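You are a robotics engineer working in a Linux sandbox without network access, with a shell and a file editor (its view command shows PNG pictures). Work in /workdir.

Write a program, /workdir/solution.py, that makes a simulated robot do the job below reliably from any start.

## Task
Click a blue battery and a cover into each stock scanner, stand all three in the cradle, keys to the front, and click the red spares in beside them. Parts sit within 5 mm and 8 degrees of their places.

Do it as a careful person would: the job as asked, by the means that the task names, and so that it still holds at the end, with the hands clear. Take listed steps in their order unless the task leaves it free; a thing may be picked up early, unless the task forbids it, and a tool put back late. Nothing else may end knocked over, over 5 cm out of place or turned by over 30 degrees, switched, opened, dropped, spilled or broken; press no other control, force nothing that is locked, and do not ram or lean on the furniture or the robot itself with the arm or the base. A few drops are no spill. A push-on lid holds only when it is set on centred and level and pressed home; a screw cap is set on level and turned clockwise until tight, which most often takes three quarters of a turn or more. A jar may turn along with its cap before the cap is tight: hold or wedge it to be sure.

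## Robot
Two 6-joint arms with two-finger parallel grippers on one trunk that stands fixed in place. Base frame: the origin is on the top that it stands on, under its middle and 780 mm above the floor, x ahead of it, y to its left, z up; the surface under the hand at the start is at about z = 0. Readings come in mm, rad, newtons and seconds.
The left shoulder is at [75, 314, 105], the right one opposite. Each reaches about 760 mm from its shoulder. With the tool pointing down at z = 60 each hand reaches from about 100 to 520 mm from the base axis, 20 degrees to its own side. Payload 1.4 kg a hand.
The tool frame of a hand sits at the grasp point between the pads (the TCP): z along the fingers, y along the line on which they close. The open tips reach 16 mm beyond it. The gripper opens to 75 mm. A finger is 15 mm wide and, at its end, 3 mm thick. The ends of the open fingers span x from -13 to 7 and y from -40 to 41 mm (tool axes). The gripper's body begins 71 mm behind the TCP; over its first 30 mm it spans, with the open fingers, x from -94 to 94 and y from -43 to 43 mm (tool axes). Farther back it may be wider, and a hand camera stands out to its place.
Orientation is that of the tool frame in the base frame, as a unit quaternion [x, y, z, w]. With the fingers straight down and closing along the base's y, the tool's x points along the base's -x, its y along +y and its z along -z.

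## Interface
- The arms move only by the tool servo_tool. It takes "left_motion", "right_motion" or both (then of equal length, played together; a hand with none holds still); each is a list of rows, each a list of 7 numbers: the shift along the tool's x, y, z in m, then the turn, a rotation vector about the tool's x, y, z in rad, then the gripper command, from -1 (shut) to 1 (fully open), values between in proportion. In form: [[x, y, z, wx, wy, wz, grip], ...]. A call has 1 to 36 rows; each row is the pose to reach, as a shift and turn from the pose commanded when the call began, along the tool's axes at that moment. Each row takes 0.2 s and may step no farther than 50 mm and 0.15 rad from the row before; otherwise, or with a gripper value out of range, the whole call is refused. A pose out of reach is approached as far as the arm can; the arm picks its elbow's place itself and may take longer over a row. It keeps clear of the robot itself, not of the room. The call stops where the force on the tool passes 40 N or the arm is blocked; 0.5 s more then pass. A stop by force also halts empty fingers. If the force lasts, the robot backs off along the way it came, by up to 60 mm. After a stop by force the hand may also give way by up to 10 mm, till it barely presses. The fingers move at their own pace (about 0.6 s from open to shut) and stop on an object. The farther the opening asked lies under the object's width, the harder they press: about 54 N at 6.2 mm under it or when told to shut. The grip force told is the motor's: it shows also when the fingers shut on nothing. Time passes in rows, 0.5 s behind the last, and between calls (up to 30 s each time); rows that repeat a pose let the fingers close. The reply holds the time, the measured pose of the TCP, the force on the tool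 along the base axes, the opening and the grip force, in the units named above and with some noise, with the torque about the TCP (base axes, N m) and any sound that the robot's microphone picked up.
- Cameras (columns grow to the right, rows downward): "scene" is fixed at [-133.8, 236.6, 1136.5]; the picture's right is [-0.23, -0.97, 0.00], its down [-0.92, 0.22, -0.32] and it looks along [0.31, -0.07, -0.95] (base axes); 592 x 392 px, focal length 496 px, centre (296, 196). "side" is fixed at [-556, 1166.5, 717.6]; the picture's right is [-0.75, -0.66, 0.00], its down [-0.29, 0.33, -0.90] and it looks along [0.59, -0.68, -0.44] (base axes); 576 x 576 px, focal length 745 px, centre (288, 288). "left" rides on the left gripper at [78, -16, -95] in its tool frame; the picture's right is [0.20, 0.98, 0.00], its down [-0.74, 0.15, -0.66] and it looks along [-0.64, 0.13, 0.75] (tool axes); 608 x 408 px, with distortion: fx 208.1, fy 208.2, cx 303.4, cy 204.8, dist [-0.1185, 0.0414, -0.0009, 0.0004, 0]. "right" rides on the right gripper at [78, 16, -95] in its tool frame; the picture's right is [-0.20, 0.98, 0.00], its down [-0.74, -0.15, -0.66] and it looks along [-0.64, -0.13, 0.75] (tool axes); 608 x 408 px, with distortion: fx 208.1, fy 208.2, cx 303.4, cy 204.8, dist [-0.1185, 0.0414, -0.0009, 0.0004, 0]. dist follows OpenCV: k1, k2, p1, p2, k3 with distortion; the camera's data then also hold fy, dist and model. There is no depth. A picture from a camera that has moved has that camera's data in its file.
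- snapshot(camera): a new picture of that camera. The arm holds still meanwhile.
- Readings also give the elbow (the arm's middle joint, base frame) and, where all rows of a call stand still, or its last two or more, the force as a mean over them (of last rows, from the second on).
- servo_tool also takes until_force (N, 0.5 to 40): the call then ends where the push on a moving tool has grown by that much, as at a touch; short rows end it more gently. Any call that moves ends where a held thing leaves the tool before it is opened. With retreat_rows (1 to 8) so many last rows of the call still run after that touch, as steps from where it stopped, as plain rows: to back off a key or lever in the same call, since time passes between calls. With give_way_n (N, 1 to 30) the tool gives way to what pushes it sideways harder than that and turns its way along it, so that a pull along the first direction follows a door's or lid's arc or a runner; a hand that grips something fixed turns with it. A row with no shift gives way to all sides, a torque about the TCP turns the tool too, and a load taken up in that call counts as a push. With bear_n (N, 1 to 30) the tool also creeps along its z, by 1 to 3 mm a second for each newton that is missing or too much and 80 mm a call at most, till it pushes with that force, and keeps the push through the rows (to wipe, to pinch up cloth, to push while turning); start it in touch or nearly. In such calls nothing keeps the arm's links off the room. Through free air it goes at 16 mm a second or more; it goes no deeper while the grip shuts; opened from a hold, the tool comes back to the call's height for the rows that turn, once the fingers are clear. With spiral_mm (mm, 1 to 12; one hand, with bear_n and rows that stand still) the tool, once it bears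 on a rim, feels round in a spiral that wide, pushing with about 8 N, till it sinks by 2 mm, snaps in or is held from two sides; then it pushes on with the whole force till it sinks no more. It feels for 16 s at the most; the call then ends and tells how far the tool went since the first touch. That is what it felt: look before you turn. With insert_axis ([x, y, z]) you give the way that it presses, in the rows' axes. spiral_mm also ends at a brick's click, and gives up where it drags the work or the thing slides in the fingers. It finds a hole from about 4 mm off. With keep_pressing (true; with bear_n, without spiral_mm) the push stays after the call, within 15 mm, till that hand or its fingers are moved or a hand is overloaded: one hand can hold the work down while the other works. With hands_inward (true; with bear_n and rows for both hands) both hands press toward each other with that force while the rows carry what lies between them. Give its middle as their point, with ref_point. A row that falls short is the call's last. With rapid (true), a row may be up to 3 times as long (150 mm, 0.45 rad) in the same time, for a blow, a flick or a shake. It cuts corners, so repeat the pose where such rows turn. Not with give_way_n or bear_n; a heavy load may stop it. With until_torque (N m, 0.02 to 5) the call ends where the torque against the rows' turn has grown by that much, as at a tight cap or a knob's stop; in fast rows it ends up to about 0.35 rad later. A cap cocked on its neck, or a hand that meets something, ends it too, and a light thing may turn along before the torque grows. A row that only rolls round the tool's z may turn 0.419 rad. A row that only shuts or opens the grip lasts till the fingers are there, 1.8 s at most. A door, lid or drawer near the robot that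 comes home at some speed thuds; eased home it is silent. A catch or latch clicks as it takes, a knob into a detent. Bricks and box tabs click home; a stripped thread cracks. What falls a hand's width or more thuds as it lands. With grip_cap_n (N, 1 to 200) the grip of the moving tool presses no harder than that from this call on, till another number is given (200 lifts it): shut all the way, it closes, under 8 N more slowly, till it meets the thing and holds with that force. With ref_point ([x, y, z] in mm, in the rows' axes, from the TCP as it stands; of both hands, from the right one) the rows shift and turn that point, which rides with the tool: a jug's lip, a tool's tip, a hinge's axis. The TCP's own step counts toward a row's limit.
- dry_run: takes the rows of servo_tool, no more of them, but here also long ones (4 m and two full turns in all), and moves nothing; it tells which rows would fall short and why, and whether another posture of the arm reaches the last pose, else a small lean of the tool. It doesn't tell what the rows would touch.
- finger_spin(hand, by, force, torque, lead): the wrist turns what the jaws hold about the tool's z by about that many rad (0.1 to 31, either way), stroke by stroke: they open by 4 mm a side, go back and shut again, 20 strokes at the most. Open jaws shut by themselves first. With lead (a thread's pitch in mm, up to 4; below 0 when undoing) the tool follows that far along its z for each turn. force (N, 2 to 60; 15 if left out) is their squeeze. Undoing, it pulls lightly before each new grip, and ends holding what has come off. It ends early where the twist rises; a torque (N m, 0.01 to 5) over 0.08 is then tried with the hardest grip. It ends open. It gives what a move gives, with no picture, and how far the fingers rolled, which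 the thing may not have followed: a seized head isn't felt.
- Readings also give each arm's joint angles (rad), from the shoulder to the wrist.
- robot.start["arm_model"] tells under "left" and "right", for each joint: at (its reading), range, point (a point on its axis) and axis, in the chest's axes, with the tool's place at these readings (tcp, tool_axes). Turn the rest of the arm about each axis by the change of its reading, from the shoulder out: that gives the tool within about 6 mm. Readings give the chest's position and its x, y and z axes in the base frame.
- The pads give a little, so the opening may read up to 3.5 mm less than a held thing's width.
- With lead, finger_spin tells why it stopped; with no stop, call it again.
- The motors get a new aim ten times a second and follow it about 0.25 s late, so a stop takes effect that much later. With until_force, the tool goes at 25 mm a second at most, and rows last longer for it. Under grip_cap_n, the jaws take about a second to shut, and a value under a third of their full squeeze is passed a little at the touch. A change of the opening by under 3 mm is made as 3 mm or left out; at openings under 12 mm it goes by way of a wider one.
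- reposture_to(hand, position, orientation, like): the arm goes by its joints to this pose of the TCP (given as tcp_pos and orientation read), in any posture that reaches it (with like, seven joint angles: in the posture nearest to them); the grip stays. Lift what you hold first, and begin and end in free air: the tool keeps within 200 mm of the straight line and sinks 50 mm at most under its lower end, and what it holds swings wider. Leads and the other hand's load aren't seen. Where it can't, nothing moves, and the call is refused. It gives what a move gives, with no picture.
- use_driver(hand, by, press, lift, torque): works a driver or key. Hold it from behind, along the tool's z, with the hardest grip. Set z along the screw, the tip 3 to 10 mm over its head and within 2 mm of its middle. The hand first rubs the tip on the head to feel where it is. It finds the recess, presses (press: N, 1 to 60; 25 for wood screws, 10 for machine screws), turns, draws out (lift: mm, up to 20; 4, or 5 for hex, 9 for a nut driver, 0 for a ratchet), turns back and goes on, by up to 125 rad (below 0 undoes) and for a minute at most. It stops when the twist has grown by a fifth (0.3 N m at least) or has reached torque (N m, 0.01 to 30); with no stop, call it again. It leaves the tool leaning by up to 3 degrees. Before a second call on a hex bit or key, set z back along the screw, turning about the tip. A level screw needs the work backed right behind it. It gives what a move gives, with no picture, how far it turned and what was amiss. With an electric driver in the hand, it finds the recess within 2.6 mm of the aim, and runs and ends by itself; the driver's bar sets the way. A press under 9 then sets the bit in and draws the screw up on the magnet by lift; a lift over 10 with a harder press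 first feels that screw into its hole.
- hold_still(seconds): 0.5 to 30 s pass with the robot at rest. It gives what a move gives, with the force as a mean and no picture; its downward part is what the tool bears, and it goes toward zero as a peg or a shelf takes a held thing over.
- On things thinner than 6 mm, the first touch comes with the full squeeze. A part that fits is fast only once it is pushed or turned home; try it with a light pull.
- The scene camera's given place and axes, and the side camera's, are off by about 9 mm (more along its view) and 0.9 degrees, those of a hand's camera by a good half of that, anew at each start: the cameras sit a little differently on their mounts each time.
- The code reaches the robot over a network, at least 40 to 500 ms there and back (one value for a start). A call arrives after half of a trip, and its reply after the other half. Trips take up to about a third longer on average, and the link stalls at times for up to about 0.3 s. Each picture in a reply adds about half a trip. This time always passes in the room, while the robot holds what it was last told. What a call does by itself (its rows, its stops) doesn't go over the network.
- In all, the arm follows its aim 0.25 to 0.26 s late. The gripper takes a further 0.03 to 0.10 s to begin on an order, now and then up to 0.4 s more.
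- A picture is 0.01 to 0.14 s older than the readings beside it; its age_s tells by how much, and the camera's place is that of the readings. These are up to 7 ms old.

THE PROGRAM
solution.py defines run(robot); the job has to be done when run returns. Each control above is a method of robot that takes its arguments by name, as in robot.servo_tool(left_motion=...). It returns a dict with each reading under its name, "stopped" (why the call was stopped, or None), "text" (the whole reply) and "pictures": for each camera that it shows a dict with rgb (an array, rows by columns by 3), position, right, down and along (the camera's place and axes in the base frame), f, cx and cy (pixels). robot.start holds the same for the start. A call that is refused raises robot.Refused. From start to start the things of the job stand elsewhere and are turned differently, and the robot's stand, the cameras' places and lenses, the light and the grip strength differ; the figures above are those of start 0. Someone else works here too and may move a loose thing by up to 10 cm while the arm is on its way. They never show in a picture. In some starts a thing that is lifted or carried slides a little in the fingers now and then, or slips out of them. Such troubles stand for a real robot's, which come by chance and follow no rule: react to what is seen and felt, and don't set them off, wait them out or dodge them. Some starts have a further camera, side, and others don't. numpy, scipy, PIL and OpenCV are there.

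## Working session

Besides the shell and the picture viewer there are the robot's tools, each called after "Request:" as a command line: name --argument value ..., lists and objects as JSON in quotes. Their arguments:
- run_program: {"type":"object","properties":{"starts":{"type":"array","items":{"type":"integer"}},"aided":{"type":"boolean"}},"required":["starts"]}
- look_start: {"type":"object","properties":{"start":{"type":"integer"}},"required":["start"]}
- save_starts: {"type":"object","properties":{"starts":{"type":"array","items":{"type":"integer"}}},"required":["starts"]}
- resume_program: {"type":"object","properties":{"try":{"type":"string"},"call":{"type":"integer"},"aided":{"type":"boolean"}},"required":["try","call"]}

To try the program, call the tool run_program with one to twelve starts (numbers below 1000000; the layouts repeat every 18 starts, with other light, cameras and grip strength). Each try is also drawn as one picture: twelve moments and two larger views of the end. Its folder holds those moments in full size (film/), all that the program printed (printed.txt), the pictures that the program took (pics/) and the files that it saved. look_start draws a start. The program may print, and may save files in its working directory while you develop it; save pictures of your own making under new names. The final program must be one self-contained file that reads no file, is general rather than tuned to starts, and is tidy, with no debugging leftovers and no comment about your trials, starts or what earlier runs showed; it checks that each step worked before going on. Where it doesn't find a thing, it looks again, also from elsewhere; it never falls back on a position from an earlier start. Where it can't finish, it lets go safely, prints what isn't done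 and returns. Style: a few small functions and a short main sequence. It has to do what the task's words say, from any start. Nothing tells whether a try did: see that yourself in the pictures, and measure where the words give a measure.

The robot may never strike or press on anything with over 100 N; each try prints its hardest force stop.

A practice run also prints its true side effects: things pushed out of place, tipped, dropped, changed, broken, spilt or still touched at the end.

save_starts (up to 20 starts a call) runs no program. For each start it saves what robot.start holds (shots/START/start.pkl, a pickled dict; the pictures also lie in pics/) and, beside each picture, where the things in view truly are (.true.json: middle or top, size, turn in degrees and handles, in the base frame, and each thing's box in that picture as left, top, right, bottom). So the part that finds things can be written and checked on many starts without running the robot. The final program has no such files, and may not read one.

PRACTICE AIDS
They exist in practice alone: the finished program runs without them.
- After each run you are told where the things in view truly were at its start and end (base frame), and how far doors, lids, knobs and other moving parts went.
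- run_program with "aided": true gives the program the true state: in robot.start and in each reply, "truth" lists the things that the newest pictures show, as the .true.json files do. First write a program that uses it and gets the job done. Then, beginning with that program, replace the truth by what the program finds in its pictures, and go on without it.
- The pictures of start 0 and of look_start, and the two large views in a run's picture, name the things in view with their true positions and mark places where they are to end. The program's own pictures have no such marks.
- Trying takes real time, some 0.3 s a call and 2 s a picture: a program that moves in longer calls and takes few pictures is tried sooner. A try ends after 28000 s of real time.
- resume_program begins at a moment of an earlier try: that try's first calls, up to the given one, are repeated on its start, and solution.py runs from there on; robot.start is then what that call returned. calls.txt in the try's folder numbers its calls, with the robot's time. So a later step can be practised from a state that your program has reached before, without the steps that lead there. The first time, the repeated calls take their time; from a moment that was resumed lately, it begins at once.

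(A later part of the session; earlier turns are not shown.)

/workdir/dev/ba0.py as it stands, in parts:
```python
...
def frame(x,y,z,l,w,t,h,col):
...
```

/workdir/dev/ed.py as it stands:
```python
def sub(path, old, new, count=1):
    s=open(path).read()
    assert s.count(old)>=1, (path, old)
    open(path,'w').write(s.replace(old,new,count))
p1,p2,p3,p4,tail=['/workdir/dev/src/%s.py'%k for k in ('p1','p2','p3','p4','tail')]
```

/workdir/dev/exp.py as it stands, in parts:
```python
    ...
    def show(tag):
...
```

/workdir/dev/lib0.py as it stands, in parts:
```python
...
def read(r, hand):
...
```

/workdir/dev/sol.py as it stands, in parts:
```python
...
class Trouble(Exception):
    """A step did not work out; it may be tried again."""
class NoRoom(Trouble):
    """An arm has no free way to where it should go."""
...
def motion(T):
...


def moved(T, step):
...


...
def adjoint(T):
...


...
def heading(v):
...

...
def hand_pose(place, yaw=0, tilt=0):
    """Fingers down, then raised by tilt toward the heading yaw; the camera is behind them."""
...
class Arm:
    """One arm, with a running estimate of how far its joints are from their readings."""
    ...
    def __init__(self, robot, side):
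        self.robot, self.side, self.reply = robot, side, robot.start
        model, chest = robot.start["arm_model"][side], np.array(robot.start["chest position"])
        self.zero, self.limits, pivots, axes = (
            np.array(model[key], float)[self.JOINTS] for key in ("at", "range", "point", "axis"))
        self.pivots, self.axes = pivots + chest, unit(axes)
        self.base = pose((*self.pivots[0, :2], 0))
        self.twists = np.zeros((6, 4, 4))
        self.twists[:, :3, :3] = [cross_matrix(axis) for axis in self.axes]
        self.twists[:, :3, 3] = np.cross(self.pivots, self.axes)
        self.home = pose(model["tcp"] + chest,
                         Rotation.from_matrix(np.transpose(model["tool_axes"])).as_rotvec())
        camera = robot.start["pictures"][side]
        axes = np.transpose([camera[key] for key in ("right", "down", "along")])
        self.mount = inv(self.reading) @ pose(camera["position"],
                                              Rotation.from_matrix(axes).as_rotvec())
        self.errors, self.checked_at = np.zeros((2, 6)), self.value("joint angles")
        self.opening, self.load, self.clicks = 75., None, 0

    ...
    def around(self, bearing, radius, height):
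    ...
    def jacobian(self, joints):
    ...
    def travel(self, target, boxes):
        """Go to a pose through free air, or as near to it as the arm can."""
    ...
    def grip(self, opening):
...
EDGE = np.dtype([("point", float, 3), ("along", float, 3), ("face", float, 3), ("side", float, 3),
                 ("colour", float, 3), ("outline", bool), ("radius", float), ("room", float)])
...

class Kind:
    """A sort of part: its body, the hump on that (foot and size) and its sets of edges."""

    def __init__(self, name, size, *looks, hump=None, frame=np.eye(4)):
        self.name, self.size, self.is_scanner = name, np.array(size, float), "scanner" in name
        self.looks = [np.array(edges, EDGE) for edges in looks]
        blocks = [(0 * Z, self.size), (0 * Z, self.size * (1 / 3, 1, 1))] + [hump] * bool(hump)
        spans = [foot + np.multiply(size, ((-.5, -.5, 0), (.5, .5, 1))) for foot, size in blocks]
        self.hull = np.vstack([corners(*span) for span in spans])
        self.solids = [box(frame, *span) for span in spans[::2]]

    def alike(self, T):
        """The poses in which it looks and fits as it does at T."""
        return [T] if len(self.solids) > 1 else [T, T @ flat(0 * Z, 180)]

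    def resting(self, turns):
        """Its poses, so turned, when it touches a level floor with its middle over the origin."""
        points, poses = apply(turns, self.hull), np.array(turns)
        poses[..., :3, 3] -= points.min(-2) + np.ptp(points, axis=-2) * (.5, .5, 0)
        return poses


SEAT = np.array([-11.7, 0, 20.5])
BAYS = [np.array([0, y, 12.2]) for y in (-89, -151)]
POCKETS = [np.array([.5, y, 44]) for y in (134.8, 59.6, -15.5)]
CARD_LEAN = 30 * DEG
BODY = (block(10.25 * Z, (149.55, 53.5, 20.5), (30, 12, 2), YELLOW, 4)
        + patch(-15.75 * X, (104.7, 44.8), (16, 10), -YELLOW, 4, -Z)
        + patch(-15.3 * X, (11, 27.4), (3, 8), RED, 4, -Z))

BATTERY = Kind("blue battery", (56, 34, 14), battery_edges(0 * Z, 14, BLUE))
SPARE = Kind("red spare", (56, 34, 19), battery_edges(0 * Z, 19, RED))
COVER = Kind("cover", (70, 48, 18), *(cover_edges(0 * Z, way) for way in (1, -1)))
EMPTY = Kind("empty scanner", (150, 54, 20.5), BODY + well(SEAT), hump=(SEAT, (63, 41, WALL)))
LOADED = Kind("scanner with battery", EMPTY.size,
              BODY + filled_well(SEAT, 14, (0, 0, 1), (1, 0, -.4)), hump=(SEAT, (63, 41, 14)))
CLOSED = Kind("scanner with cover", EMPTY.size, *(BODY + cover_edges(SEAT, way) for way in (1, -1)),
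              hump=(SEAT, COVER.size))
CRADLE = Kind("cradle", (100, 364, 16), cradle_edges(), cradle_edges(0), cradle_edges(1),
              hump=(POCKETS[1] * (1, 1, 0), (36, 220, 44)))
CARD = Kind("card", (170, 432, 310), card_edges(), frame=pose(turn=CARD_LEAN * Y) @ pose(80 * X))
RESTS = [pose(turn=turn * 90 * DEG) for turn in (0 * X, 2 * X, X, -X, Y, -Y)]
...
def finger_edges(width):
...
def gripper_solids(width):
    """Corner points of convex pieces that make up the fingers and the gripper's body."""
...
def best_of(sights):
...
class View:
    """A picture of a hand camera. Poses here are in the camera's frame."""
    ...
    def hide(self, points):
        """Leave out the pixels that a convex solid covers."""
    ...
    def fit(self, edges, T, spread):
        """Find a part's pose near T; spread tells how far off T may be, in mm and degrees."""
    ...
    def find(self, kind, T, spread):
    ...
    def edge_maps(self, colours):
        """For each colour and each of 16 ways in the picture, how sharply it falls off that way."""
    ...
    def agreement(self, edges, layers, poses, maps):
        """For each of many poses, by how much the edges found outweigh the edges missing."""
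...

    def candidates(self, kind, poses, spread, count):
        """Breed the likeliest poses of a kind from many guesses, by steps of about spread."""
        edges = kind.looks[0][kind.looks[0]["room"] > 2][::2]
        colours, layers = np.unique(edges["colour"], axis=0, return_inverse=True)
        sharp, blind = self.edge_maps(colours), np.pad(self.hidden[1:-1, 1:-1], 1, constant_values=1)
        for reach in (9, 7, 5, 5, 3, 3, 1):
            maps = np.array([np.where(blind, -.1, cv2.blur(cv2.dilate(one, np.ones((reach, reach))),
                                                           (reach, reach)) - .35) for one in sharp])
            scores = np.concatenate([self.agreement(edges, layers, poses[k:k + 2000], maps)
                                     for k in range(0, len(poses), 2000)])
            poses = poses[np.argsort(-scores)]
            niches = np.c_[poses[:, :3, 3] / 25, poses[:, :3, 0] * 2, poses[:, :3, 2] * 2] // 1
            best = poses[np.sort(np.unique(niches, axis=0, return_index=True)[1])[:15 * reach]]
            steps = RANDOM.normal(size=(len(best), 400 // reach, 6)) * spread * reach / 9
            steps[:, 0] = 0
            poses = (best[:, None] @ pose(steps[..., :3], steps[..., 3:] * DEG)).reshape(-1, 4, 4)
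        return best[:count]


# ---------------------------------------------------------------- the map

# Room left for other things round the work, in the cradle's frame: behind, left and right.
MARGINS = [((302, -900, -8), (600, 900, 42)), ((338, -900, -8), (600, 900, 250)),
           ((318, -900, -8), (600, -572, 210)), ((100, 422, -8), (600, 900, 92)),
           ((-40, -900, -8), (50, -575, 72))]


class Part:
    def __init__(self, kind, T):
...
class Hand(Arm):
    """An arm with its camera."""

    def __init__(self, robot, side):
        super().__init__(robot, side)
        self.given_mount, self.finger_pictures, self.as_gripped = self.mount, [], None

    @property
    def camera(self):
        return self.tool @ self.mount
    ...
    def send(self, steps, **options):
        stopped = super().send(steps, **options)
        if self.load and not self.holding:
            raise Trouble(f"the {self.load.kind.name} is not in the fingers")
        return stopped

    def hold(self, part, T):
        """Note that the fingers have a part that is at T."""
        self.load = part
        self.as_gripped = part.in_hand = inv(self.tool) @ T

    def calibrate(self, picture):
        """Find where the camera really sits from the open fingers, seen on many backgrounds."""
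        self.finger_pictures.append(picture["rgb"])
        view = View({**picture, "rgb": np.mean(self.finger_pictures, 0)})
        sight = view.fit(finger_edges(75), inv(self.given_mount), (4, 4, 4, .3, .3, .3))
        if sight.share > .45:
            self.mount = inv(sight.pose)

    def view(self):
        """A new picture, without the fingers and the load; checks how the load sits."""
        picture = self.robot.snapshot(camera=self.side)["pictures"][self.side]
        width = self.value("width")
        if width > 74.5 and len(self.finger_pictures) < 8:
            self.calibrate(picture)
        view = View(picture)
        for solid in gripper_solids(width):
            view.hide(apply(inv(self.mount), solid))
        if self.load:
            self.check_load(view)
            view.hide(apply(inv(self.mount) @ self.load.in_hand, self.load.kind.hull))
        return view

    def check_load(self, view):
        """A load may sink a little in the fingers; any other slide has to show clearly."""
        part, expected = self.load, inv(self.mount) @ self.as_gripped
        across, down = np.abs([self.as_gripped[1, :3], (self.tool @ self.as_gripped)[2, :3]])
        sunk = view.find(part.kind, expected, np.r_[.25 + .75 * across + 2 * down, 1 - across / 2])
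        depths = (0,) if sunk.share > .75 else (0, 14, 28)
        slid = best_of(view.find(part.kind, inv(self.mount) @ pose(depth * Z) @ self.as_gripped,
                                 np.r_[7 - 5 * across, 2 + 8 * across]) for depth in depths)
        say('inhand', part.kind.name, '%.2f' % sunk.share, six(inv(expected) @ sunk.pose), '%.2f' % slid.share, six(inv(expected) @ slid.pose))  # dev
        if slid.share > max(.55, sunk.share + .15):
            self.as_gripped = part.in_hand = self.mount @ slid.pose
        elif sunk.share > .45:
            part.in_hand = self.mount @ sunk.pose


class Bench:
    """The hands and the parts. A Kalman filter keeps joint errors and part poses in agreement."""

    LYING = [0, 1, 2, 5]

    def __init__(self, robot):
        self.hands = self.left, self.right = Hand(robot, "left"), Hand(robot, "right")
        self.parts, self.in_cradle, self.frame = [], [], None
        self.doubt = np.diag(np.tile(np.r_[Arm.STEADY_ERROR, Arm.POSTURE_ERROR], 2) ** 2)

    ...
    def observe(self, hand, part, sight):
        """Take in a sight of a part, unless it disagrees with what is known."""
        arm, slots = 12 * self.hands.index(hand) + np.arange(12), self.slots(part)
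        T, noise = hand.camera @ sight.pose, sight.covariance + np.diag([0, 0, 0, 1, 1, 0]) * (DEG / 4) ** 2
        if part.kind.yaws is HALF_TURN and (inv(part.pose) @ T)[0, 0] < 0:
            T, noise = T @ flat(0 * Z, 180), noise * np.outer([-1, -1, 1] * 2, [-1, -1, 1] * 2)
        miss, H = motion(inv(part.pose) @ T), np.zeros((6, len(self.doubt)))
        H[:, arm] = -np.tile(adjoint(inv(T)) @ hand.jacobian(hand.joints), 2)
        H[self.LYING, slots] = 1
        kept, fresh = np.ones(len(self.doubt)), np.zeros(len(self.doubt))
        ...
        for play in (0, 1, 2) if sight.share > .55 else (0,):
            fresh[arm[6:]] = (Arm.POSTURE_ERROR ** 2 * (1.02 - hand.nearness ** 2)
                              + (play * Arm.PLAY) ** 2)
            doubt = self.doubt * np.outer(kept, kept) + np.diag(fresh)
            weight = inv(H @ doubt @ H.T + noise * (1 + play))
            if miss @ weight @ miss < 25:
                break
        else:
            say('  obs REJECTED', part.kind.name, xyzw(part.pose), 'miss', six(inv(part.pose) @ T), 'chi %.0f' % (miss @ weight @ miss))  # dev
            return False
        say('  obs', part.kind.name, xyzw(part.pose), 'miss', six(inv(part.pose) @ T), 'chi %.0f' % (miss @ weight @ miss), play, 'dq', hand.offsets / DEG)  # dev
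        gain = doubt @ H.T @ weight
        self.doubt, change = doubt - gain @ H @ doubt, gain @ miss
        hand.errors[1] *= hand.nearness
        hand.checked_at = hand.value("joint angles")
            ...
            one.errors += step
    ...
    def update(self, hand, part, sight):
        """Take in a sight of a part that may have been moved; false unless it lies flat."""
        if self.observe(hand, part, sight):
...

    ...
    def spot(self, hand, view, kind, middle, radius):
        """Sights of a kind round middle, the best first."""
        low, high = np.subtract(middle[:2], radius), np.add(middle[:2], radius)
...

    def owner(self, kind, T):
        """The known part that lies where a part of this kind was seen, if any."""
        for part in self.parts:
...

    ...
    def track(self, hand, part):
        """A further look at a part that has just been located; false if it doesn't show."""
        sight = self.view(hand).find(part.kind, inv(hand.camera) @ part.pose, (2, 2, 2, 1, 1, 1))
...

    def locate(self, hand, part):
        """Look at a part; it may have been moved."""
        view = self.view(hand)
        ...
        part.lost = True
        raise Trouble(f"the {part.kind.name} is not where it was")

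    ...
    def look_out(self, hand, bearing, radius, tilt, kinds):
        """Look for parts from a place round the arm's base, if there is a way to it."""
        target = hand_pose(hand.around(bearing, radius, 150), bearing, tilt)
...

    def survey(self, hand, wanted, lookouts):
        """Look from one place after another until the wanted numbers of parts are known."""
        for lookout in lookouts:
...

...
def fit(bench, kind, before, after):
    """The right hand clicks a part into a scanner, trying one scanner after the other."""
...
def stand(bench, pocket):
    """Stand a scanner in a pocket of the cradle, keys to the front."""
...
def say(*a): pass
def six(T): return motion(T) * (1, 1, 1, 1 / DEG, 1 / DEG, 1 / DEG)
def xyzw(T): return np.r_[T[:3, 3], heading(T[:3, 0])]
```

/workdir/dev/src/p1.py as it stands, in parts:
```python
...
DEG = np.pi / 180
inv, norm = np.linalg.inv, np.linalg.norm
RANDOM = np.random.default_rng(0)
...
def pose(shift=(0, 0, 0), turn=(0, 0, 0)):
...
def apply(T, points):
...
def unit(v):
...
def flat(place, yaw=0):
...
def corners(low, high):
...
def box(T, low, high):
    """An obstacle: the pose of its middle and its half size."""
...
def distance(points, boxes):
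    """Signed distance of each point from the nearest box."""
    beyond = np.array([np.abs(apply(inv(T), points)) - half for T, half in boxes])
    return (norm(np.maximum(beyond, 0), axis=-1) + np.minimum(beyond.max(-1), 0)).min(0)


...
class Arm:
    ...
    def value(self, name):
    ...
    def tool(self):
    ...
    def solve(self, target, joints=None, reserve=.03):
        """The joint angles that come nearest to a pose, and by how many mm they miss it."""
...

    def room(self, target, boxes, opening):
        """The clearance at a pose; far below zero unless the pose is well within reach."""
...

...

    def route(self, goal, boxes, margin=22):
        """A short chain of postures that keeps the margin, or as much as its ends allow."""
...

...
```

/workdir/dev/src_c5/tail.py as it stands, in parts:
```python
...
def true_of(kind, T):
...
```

```bash
cd /workdir/dev && cat > /tmp/e.py <<'EOF'
from ed import *
sub(p1,'''    beyond = np.array([np.abs(apply(inv(T), points)) - half for T, half in boxes])
    return (norm(np.maximum(beyond, 0), axis=-1) + np.minimum(beyond.max(-1), 0)).min(0)
''','''    poses, halves = map(np.array, zip(*boxes))
    beyond = np.abs(apply(inv(poses), points.reshape(-1, 3))) - halves[:, None]
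    each = norm(np.maximum(beyond, 0), axis=-1) + np.minimum(beyond.max(-1), 0)
    return each.min(0).reshape(points.shape[:-1])


def above(tool, height):
    """A hand's pose raised within the plane of its fingers' faces."""
    across = tool[:3, 1]
    return pose(height * unit(Z - across[2] * across)) @ tool
''')
s=open(p1).read()
a=s.index('    def room(self'); b=s.index('    def route(self')
s=s[:a]+'''    def balls(self, opening):
        """Middles and radii of balls that fill the hand, in the tool's frame."""
        half = opening / 2
        return np.array([(x, side * y, z, radius) for side in (-1, 1) for x, y, z, radius in (
            (3, half, 12, 4), (-9, half, 12, 4), (1, half + 1, -3, 5), (-18, half + 1, -3, 5),
            (0, half + 1, -17, 8), (-25, half + 1, -17, 8), (-5, half + 7, -40, 12),
            (-38, half + 7, -45, 12), (-5, half + 15, -62, 13), (-40, half + 15, -62, 13),
            (-74, half + 12, -66, 13), (-80, 30, -86, 16), (-45, 30, -86, 16), (-10, 30, -86, 16),
            (85, 16, -100, 16), (-44, 0, -150 + 25 * side, 38))])

    def room(self, target, boxes, opening):
        """The clearance at a pose; far below zero unless the pose is well within reach."""
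        hand = self.balls(opening)
        if min(distance(apply(target, hand[:, :3]), boxes) - hand[:, 3]) < -9:
            return -99
        joints, miss = self.solve(target, reserve=.09)
        return self.clearance(joints, boxes, opening) if miss < 1 else -99

    def clearance(self, joints, boxes, opening=None):
        """For each posture, the least room between the boxes and the arm, hand and load."""
        load = apply(self.load.in_hand, self.load.kind.hull) if self.load else np.zeros((1, 3))
        hand = np.vstack([np.pad(load, ((0, 0), (0, 1))),
                          self.balls(self.value("width") if opening is None else opening)])
        links, forearm = self.links(joints), np.linspace(self.pivots[2], self.pivots[3], 5)
        points = np.concatenate([apply(links[5] @ self.home, hand[:, :3]), apply(links[2], forearm),
                                 apply(links[3], self.pivots[4:5])], axis=-2)
        room = distance(points, boxes) - np.r_[hand[:, 3], 40, 30, 30, 30, 45, 50]
        from_base = norm(points[..., :len(load), :2] - self.pivots[0, :2], axis=-1) - 70
        return np.minimum(room.min(-1), from_base.min(-1))

'''+s[b:]
open(p1,'w').write(s)

s=open(p2).read()
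a=s.index('class Kind:'); b=s.index('SEAT = np.array')
s=s[:a]+'''class Kind:
    """A sort of part: its body, the hump on that (foot and size) and its sets of edges."""

    def __init__(self, name, size, *looks, hump=None, frame=np.eye(4)):
        self.name, self.size, self.is_scanner = name, np.array(size, float), "scanner" in name
        self.looks, self.is_single = [np.array(edges, EDGE) for edges in looks], size[1] > 300
        blocks = [(0 * Z, self.size), (0 * Z, self.size * (1 / 3, 1, 1))] + [hump] * bool(hump)
        spans = [foot + np.multiply(size, ((-.5, -.5, 0), (.5, .5, 1))) for foot, size in blocks]
        self.hull = np.vstack([corners(*span) for span in spans])
        self.solids = [box(frame, *span) for span in spans[::2]]

    def boxes(self, T):
        return [(T @ middle, half) for middle, half in self.solids]

    def middle(self, T):
        return apply(T, [self.size * Z / 2])[0]

    def alike(self, T):
        """The poses in which it looks and fits as it does at T."""
        return [T] if self.is_scanner or self.is_single else [T, T @ flat(0 * Z, 180)]

    def guesses(self, middle, radius, fallen):
        """Many poses in which it may lie round middle: flat, or in any way after a fall."""
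        count, turn = (3000, .35) if self.is_single else (30000 if fallen else 20000, np.pi)
        places = (middle + RANDOM.uniform(-radius, radius, (count, 3))) * (1, 1, 0) + 6 * Z
        poses = pose(places, Z * RANDOM.uniform(-turn, turn, (count, 1)))
        if not fallen:
            return poses
        leans = RANDOM.normal(size=(count, 3)) * (1, 1, 0) * RANDOM.uniform(0, 25 * DEG, (count, 1))
        turns = pose(turn=leans) @ RANDOM.choice(RESTS, count, p=(.4, .2, .15, .15, .05, .05))
        points = apply(turns, self.hull)
        turns[:, :3, 3] = (Z * RANDOM.exponential(8, (count, 1)) - 2 * Z
                           - points.min(1) - np.ptp(points, axis=1) * (.5, .5, 0))
        return poses @ turns


'''+s[b:]
a=s.index('    def candidates(self')
s=s[:a]+'''    def candidates(self, kind, poses, spread, count):
        """Breed the likeliest poses of a kind from many guesses, by steps of about spread."""
        edges = kind.looks[0][kind.looks[0]["room"] > 2]
        edges = edges[::max(2, len(edges) // 120)]
        colours, layers = np.unique(edges["colour"], axis=0, return_inverse=True)
        sharp, blind = self.edge_maps(colours), np.pad(self.hidden[1:-1, 1:-1], 1, constant_values=1)
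        for reach in (9, 7, 5, 5, 3, 3, 1):
            maps = np.array([np.where(blind, -.1, cv2.blur(cv2.dilate(one, np.ones((reach, reach))),
                                                           (reach, reach)) - .35) for one in sharp])
            scores = np.concatenate([self.agreement(edges, layers, poses[k:k + 2000], maps)
                                     for k in range(0, len(poses), 2000)])
            best = distinct(kind, poses[np.argsort(-scores)[:5000]], 15 * reach)
            steps = RANDOM.normal(size=(len(best), 400 // reach, 6)) * spread * reach / 9
            steps[:, 0] = 0
            poses = (best[:, None] @ pose(steps[..., :3], steps[..., 3:] * DEG)).reshape(-1, 4, 4)
        return best[:count]


def distinct(kind, poses, count):
    """The first so many poses, without those that are much like an earlier one."""
    marks = np.array([apply(T, kind.hull[[0, 3, 5]]).reshape(-1, 9) for T in kind.alike(poses)])
    kept, left = [], np.arange(len(poses))
    while len(left) and len(kept) < count:
        kept.append(left[0])
        apart = norm(marks[:, left] - marks[0, left[0]], axis=-1).min(0)
        left = left[apart > 1.2 * min(kind.size[1], 54)]
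    return poses[kept]
'''
open(p2,'w').write(s)
EOF
PYTHONPATH=. python3 /tmp/e.py && grep -n "self.opening" src/p1.py
```

```text
136:        self.opening, self.load, self.clicks = 75., None, 0
280:        grip = self.opening / 37.5 - 1
333:        self.opening = float(opening)
```

```bash
cd /workdir/dev && cat > src/p3.py <<'EOF'


# ---------------------------------------------------------------- the map

# The mast and the plates that the arms stand on, in the base frame.
FIXTURES = [((-80, -55, 0), (30, 55, 900)), ((20, 200, 0), (95, 400, 10)),
            ((20, -400, 0), (95, -200, 10))]
# Room left for other things round the work, in the cradle's frame: behind, left and right.
MARGINS = [((302, -900, -8), (600, 900, 42)), ((338, -900, -8), (600, 900, 250)),
           ((318, -900, -8), (600, -572, 210)), ((100, 422, -8), (600, 900, 92)),
           ((-40, -900, -8), (50, -575, 72))]


def floor(height):
    return box(np.eye(4), (-500, -1200, -200), (1200, 1200, height))


class Part:
    """share tells how well the part was seen; it is zero once the part is built in."""

    def __init__(self, kind, T):
        self.kind, self.pose, self.share, self.in_hand = kind, T, 0, None
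        self.lost = self.astray = self.laid_out = False
        self.vain_searches = 0


class Hand(Arm):
    """An arm with its camera."""

    def __init__(self, robot, side):
        super().__init__(robot, side)
        self.given_mount, self.finger_pictures = self.mount, []
        self.as_gripped, self.parked = None, True

    @property
    def camera(self):
        return self.tool @ self.mount

    @property
    def span(self):
        return self.load.kind.size[np.abs(self.as_gripped[1, :3]).argmax()]

    @property
    def holding(self):
        return -9 < self.value("width") - self.span < 4

    def send(self, steps, **options):
        stopped = super().send(steps, **options)
        if self.load and not self.holding:
            raise Trouble(f"the {self.load.kind.name} is not in the fingers")
        return stopped

    def hold(self, part, T):
        """Note that the fingers have a part that is at T."""
        self.load = part
        self.as_gripped = part.in_hand = inv(self.tool) @ T

    def calibrate(self, picture):
        """Find where the camera really sits from the open fingers, seen on many backgrounds."""
        self.finger_pictures.append(picture["rgb"])
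        view = View({**picture, "rgb": np.mean(self.finger_pictures, 0)})
        sight = view.fit(finger_edges(75), inv(self.given_mount), (4, 4, 4, .3, .3, .3))
        if sight.share > .45:
            self.mount = inv(sight.pose)

    def view(self):
        """A new picture, without the fingers and the load; checks how the load sits."""
        picture = self.robot.snapshot(camera=self.side)["pictures"][self.side]
        width = self.value("width")
        if width > 74.5 and len(self.finger_pictures) < 8:
            self.calibrate(picture)
        view = View(picture)
        for solid in gripper_solids(width):
            view.hide(apply(inv(self.mount), solid))
        if self.load:
            self.check_load(view)
            view.hide(apply(inv(self.mount) @ self.load.in_hand, self.load.kind.hull))
        return view

    def check_load(self, view):
        """A load may sink a little in the fingers; any other slide has to show clearly."""
        part, expected = self.load, inv(self.mount) @ self.as_gripped
        across, down = np.abs([self.as_gripped[1, :3], (self.tool @ self.as_gripped)[2, :3]])
        sunk = view.find(part.kind, expected, np.r_[.25 + .75 * across + 2 * down, 1 - across / 2])
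        slid = max((view.find(part.kind, inv(self.mount) @ pose(depth * Z) @ self.as_gripped,
                              np.r_[7 - 5 * across, 2 + 8 * across])
                    for depth in ((0,) if sunk.share > .75 else (0, 14, 28))),
                   key=lambda sight: sight.support)
        say('inhand', part.kind.name, '%.2f %d' % (sunk.share, sunk.support), six(inv(expected) @ sunk.pose), '%.2f %d' % (slid.share, slid.support), six(inv(expected) @ slid.pose))  # dev
        if slid.share > max(.55, sunk.share + .1) and slid.support > sunk.support + 12:
            self.as_gripped = part.in_hand = self.mount @ slid.pose
        elif sunk.share > .45:
            part.in_hand = self.mount @ sunk.pose


class Bench:
    """The hands and the parts. A Kalman filter keeps joint errors and part poses in agreement."""

    def __init__(self, robot):
        self.hands = self.left, self.right = Hand(robot, "left"), Hand(robot, "right")
        self.parts, self.in_cradle, self.frame = [], [], None
        self.doubt = np.diag(np.tile(np.r_[Arm.STEADY_ERROR, Arm.POSTURE_ERROR], 2) ** 2)

    def all(self, *kinds):
        return [part for part in self.parts if part.kind in kinds and part.share]

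    @property
    def cradle(self):
        return best_of(self.all(CRADLE))

    @property
    def lying(self):
        return ([part for part in self.parts if part.share and part.in_hand is None]
                + [Part(kind, self.cradle.pose @ seat) for kind, seat in self.in_cradle])

    def other(self, hand):
        return self.left if hand is self.right else self.right

    def slots(self, part):
        return 24 + 6 * self.parts.index(part) + np.arange(6)

    def add(self, kind, T):
        self.parts.append(Part(kind, T))
        self.doubt = np.pad(self.doubt, (0, 6))
        self.place(self.parts[-1], T)
        return self.parts[-1]

    def place(self, part, T, astray=False):
        """Start afresh on a part that is at about T: flat on the bench, unless it is astray."""
        part.pose = T if astray else flat((*part.kind.middle(T)[:2], 6), heading(T[:3, 0]))
        part.in_hand, part.astray, slots = None, astray, self.slots(part)
        spread = (30, 30, 30, .3, .3, .3) if astray else (60, 60, 5, 0, 0, .35)
        self.doubt[slots], self.doubt[:, slots] = 0, 0
        self.doubt[slots, slots] = np.square(spread)

    def observe(self, hand, part, sight):
        """Take in a sight of a part, unless it disagrees with what is known."""
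        arm, slots = 12 * self.hands.index(hand) + np.arange(12), self.slots(part)
        T = hand.camera @ sight.pose
        noise = sight.covariance + np.diag([0, 0, 0, 1, 1, 0]) * (DEG / 4) ** 2
        if (inv(part.pose) @ T)[0, 0] < 0 and len(part.kind.alike(T)) > 1:
            T, noise = T @ flat(0 * Z, 180), noise * np.outer([-1, -1, 1] * 2, [-1, -1, 1] * 2)
        miss, H = motion(inv(part.pose) @ T), np.zeros((6, len(self.doubt)))
        H[:, arm] = -np.tile(adjoint(inv(T)) @ hand.jacobian(hand.joints), 2)
        H[:, slots] = np.eye(6)
        kept, fresh = np.ones(len(self.doubt)), np.zeros(len(self.doubt))
        kept[arm[6:]] = hand.nearness
        fresh[slots] = np.square([.7, .7, .5, .005, .005, .005]) * (self.doubt[slots, slots] > 0)
        for play in (0, 1, 2) if sight.share > .55 else (0,):
            fresh[arm[6:]] = (Arm.POSTURE_ERROR ** 2 * (1.02 - hand.nearness ** 2)
                              + (play * Arm.PLAY) ** 2)
            doubt = self.doubt * np.outer(kept, kept) + np.diag(fresh)
            weight = inv(H @ doubt @ H.T + noise * (1 + play))
            if miss @ weight @ miss < 25:
                break
        else:
            say('  obs REJECTED', part.kind.name, xyzw(part.pose), 'miss', six(inv(part.pose) @ T), 'chi %.0f' % (miss @ weight @ miss))  # dev
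            return False
        say('  obs', part.kind.name, xyzw(part.pose), 'miss', six(inv(part.pose) @ T), 'chi %.0f' % (miss @ weight @ miss), play, 'dq', hand.offsets / DEG)  # dev
        gain = doubt @ H.T @ weight
        self.doubt, change = doubt - gain @ H @ doubt, gain @ miss
        hand.errors[1] *= hand.nearness
        hand.checked_at = hand.value("joint angles")
        for one, step in zip(self.hands, change[:24].reshape(2, 2, 6)):
            one.errors += step
        for one, step in zip(self.parts, change[24:].reshape(-1, 6)):
            one.pose = moved(one.pose, step)
        return True

    def update(self, hand, part, sight):
        """Take in a sight of a part that may have been moved; false unless it lies flat."""
        if self.observe(hand, part, sight):
            return True
        self.place(part, hand.camera @ sight.pose)
        return self.observe(hand, part, sight)

    def view(self, hand):
        view = hand.view()
        for kind, seat in self.in_cradle:
            if kind is CLOSED:
                view.hide(apply(inv(hand.camera) @ self.cradle.pose @ seat, kind.hull))
        return view

    def spot(self, hand, view, kind, middle, radius, fallen=False):
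        """Sights of a kind round middle, the best first."""
        steps, spread, count = (((5, 5, 5, 7, 7, 7), (3, 3, 3, 4, 4, 4), 12) if fallen
                                else ((6, 6, 0, 0, 0, 6), (5, 5, 5, 2, 2, 4), 6))
        guesses = inv(hand.camera) @ kind.guesses(middle, radius, fallen)
        guesses = list(view.candidates(kind, guesses, steps, 2 if kind.is_single else count))
        if kind.is_scanner:
            guesses += [T @ flat(0 * Z, 180) for T in guesses[:4]]
        sights, found = [view.find(kind, T, spread) for T in guesses], []
        for sight in sorted(sights, key=lambda sight: -(sight.support if fallen else sight.share)):
            place = kind.middle(hand.camera @ sight.pose)
            if fallen: say('   fallen? %.2f %d' % (sight.share, sight.support), place, (hand.camera @ sight.pose)[2, :3] * 100) if sight.support > 15 else 0  # dev
            if (sight.share > (.55 if fallen else .68) and sight.support > 25 * fallen
                    and -8 < place[2] < 110 and norm((place - middle)[:2]) < 1.5 * radius
                    and all(distance(kind.middle(sight.pose), kind.boxes(one.pose)) > 8
                            for one in found)):
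                found.append(sight)
        return found

    def owner(self, kind, T, margin=8):
        """The known part that lies where a part of this kind was seen, if any."""
        for part in self.lying:
            if (not part.lost and part.kind is not CARD
                    and distance(kind.middle(T), part.kind.boxes(part.pose)) < margin):
                return part

    def note(self, hand, view, kind, middle, radius):
        """Enter all parts of a kind that a view shows lying flat round middle."""
        for sight in self.spot(hand, view, kind, middle, radius):
            T = hand.camera @ sight.pose
            twins = [part for part in self.all(kind) if part.lost or kind.is_single]
            part = self.owner(kind, T) or (twins[0] if twins else self.add(kind, T))
            say(' note', kind.name, '%.2f' % sight.share, xyzw(T))  # dev
            take_in = self.update if sight.share > part.share or part.lost else self.observe
            if part.kind is kind and part in self.parts and take_in(hand, part, sight):
                part.share, part.lost, part.vain_searches = max(part.share, sight.share), False, 0

    def track(self, hand, part):
        """A further look at a part that has just been located; false if it doesn't show."""
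        sight = self.view(hand).find(part.kind, inv(hand.camera) @ part.pose, (2, 2, 2, 1, 1, 1))
        say('track', part.kind.name, '%.2f' % sight.share)  # dev
        return sight.share > .45 and self.observe(hand, part, sight)

    def locate(self, hand, part):
        """Look at a part; it may have been moved."""
        view = self.view(hand)
        sight = view.find(part.kind, inv(hand.camera) @ part.pose, (6, 6, 5, 1.5, 1.5, 4))
        say('locate', part.kind.name, '%.2f %d' % (sight.share, sight.support))  # dev
        if sight.share > .5 and self.observe(hand, part, sight):
            return
        for sight in [sight] if sight.share > .75 else self.spot(
                hand, view, part.kind, part.pose[:3, 3], 130):
            if (self.owner(part.kind, hand.camera @ sight.pose) in (part, None)
                    and self.update(hand, part, sight)):
                return
        part.lost = True
        raise Trouble(f"the {part.kind.name} is not where it was")

    def obstacles(self, *but):
        """The fixtures, the parts, and those margins of the work that no part lies in."""
        boxes, parts = [box(np.eye(4), *fixture) for fixture in FIXTURES], self.lying
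        if self.frame is not None:
            used = np.vstack([apply(p.pose, p.kind.hull) for p in parts if p.kind is not CARD])
            margins = [box(self.frame, *margin) for margin in MARGINS]
            boxes += [margin for margin in margins if distance(used, [margin]).min() > 6]
        return sum((part.kind.boxes(part.pose) for part in parts if part not in but), boxes)

    def go(self, hand, target, alone=True):
        """Take a hand to a pose, after the other one has made way."""
        if alone and not self.other(hand).parked:
            self.park(self.other(hand))
        hand.parked = False
        hand.travel(target, [floor(0)] + self.obstacles())

    def park(self, hand):
        bearing = 65 if hand is self.left else 0
        self.go(hand, hand_pose(hand.around(bearing, 230, 150), bearing, 10), alone=False)
        hand.parked = True

    def look_out(self, hand, bearing, radius, tilt, kinds):
        """Look for parts from a place round the arm's base, if there is a way to it."""
        target = hand_pose(hand.around(bearing, radius, 150), bearing, tilt)
        with contextlib.suppress(NoRoom):
            self.go(hand, target)
            view, ahead = self.view(hand), target[:3, 2] / -target[2, 2]
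            for kind in kinds:
                self.note(hand, view, kind, target[:3, 3] + 160 * ahead, 190)

    def survey(self, hand, wanted, lookouts):
        """Look from one place after another until the wanted numbers of parts are known."""
        for lookout in lookouts:
            if any(sum(not part.lost for part in self.all(kind)) < count
                   for kind, count in wanted.items()):
                self.look_out(hand, *lookout, wanted)

    def look_at(self, place, height, variety):
        """The nearer hand takes a picture of a place; variety is how oddly it may stand."""
        for _ in range(20):
            hand = min(self.hands, key=lambda hand: (
                norm(place - hand.base[:3, 3]) + 100 * bool(hand.load) + RANDOM.normal(0, variety)))
            side = flat(place * (1, 1, 0), hand.bearing(place) + RANDOM.normal(0, 25 + variety / 3))
            back, up, tilt = RANDOM.uniform((20, -20, 5), (80, 25, 20))
            with contextlib.suppress(NoRoom):
                self.go(hand, side @ hand_pose((-back, 0, height + up), 0, tilt))
                if not hand.load and hand.opening < 75:
                    hand.grip(75)
                return hand, self.view(hand)
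            variety += 5
        raise NoRoom("no hand can get a look at the place")

    def search(self, part):
        """Look for a lost part from ever new places, till two looks agree on how it lies."""
        kind, last, sights = part.kind, part.pose, []
        for look in range(12):
            variety = 10 * look + 30 * part.vain_searches
            aim = (kind.middle(part.pose) if sights
                   else kind.middle(last) + RANDOM.normal(0, variety * .6, 3) * (1, 1, 0))
            hand, view = self.look_at(aim, 110 + kind.size[0] / 2, variety)
            say('search', kind.name, look, hand.side, aim)  # dev
            again = view.find(kind, inv(hand.camera) @ part.pose, (8, 8, 8, 3, 3, 4))
            if sights: say('  again %.2f %d' % (again.share, again.support))  # dev
            if sights and again.share > .55 and again.support > 20 and self.observe(hand, part, again):
                part.lost, part.vain_searches = False, 0
                say('FOUND', kind.name, kind.middle(part.pose), part.pose[2, :3] * 100, true_of(kind, part.pose))  # dev
                return
            sights = [sight for sight in self.spot(hand, view, kind, aim, 130, not kind.is_single)
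                      if not self.owner(kind, hand.camera @ sight.pose, 2)]
            self.place(part, hand.camera @ sights[0].pose if sights else last,
                       astray=bool(sights) and not kind.is_single)
            if sights:
                self.observe(hand, part, sights[0])
        self.place(part, last)
        part.vain_searches += 1
        raise Trouble(f"the {kind.name} cannot be found")
EOF
```

```text
(no output)
```

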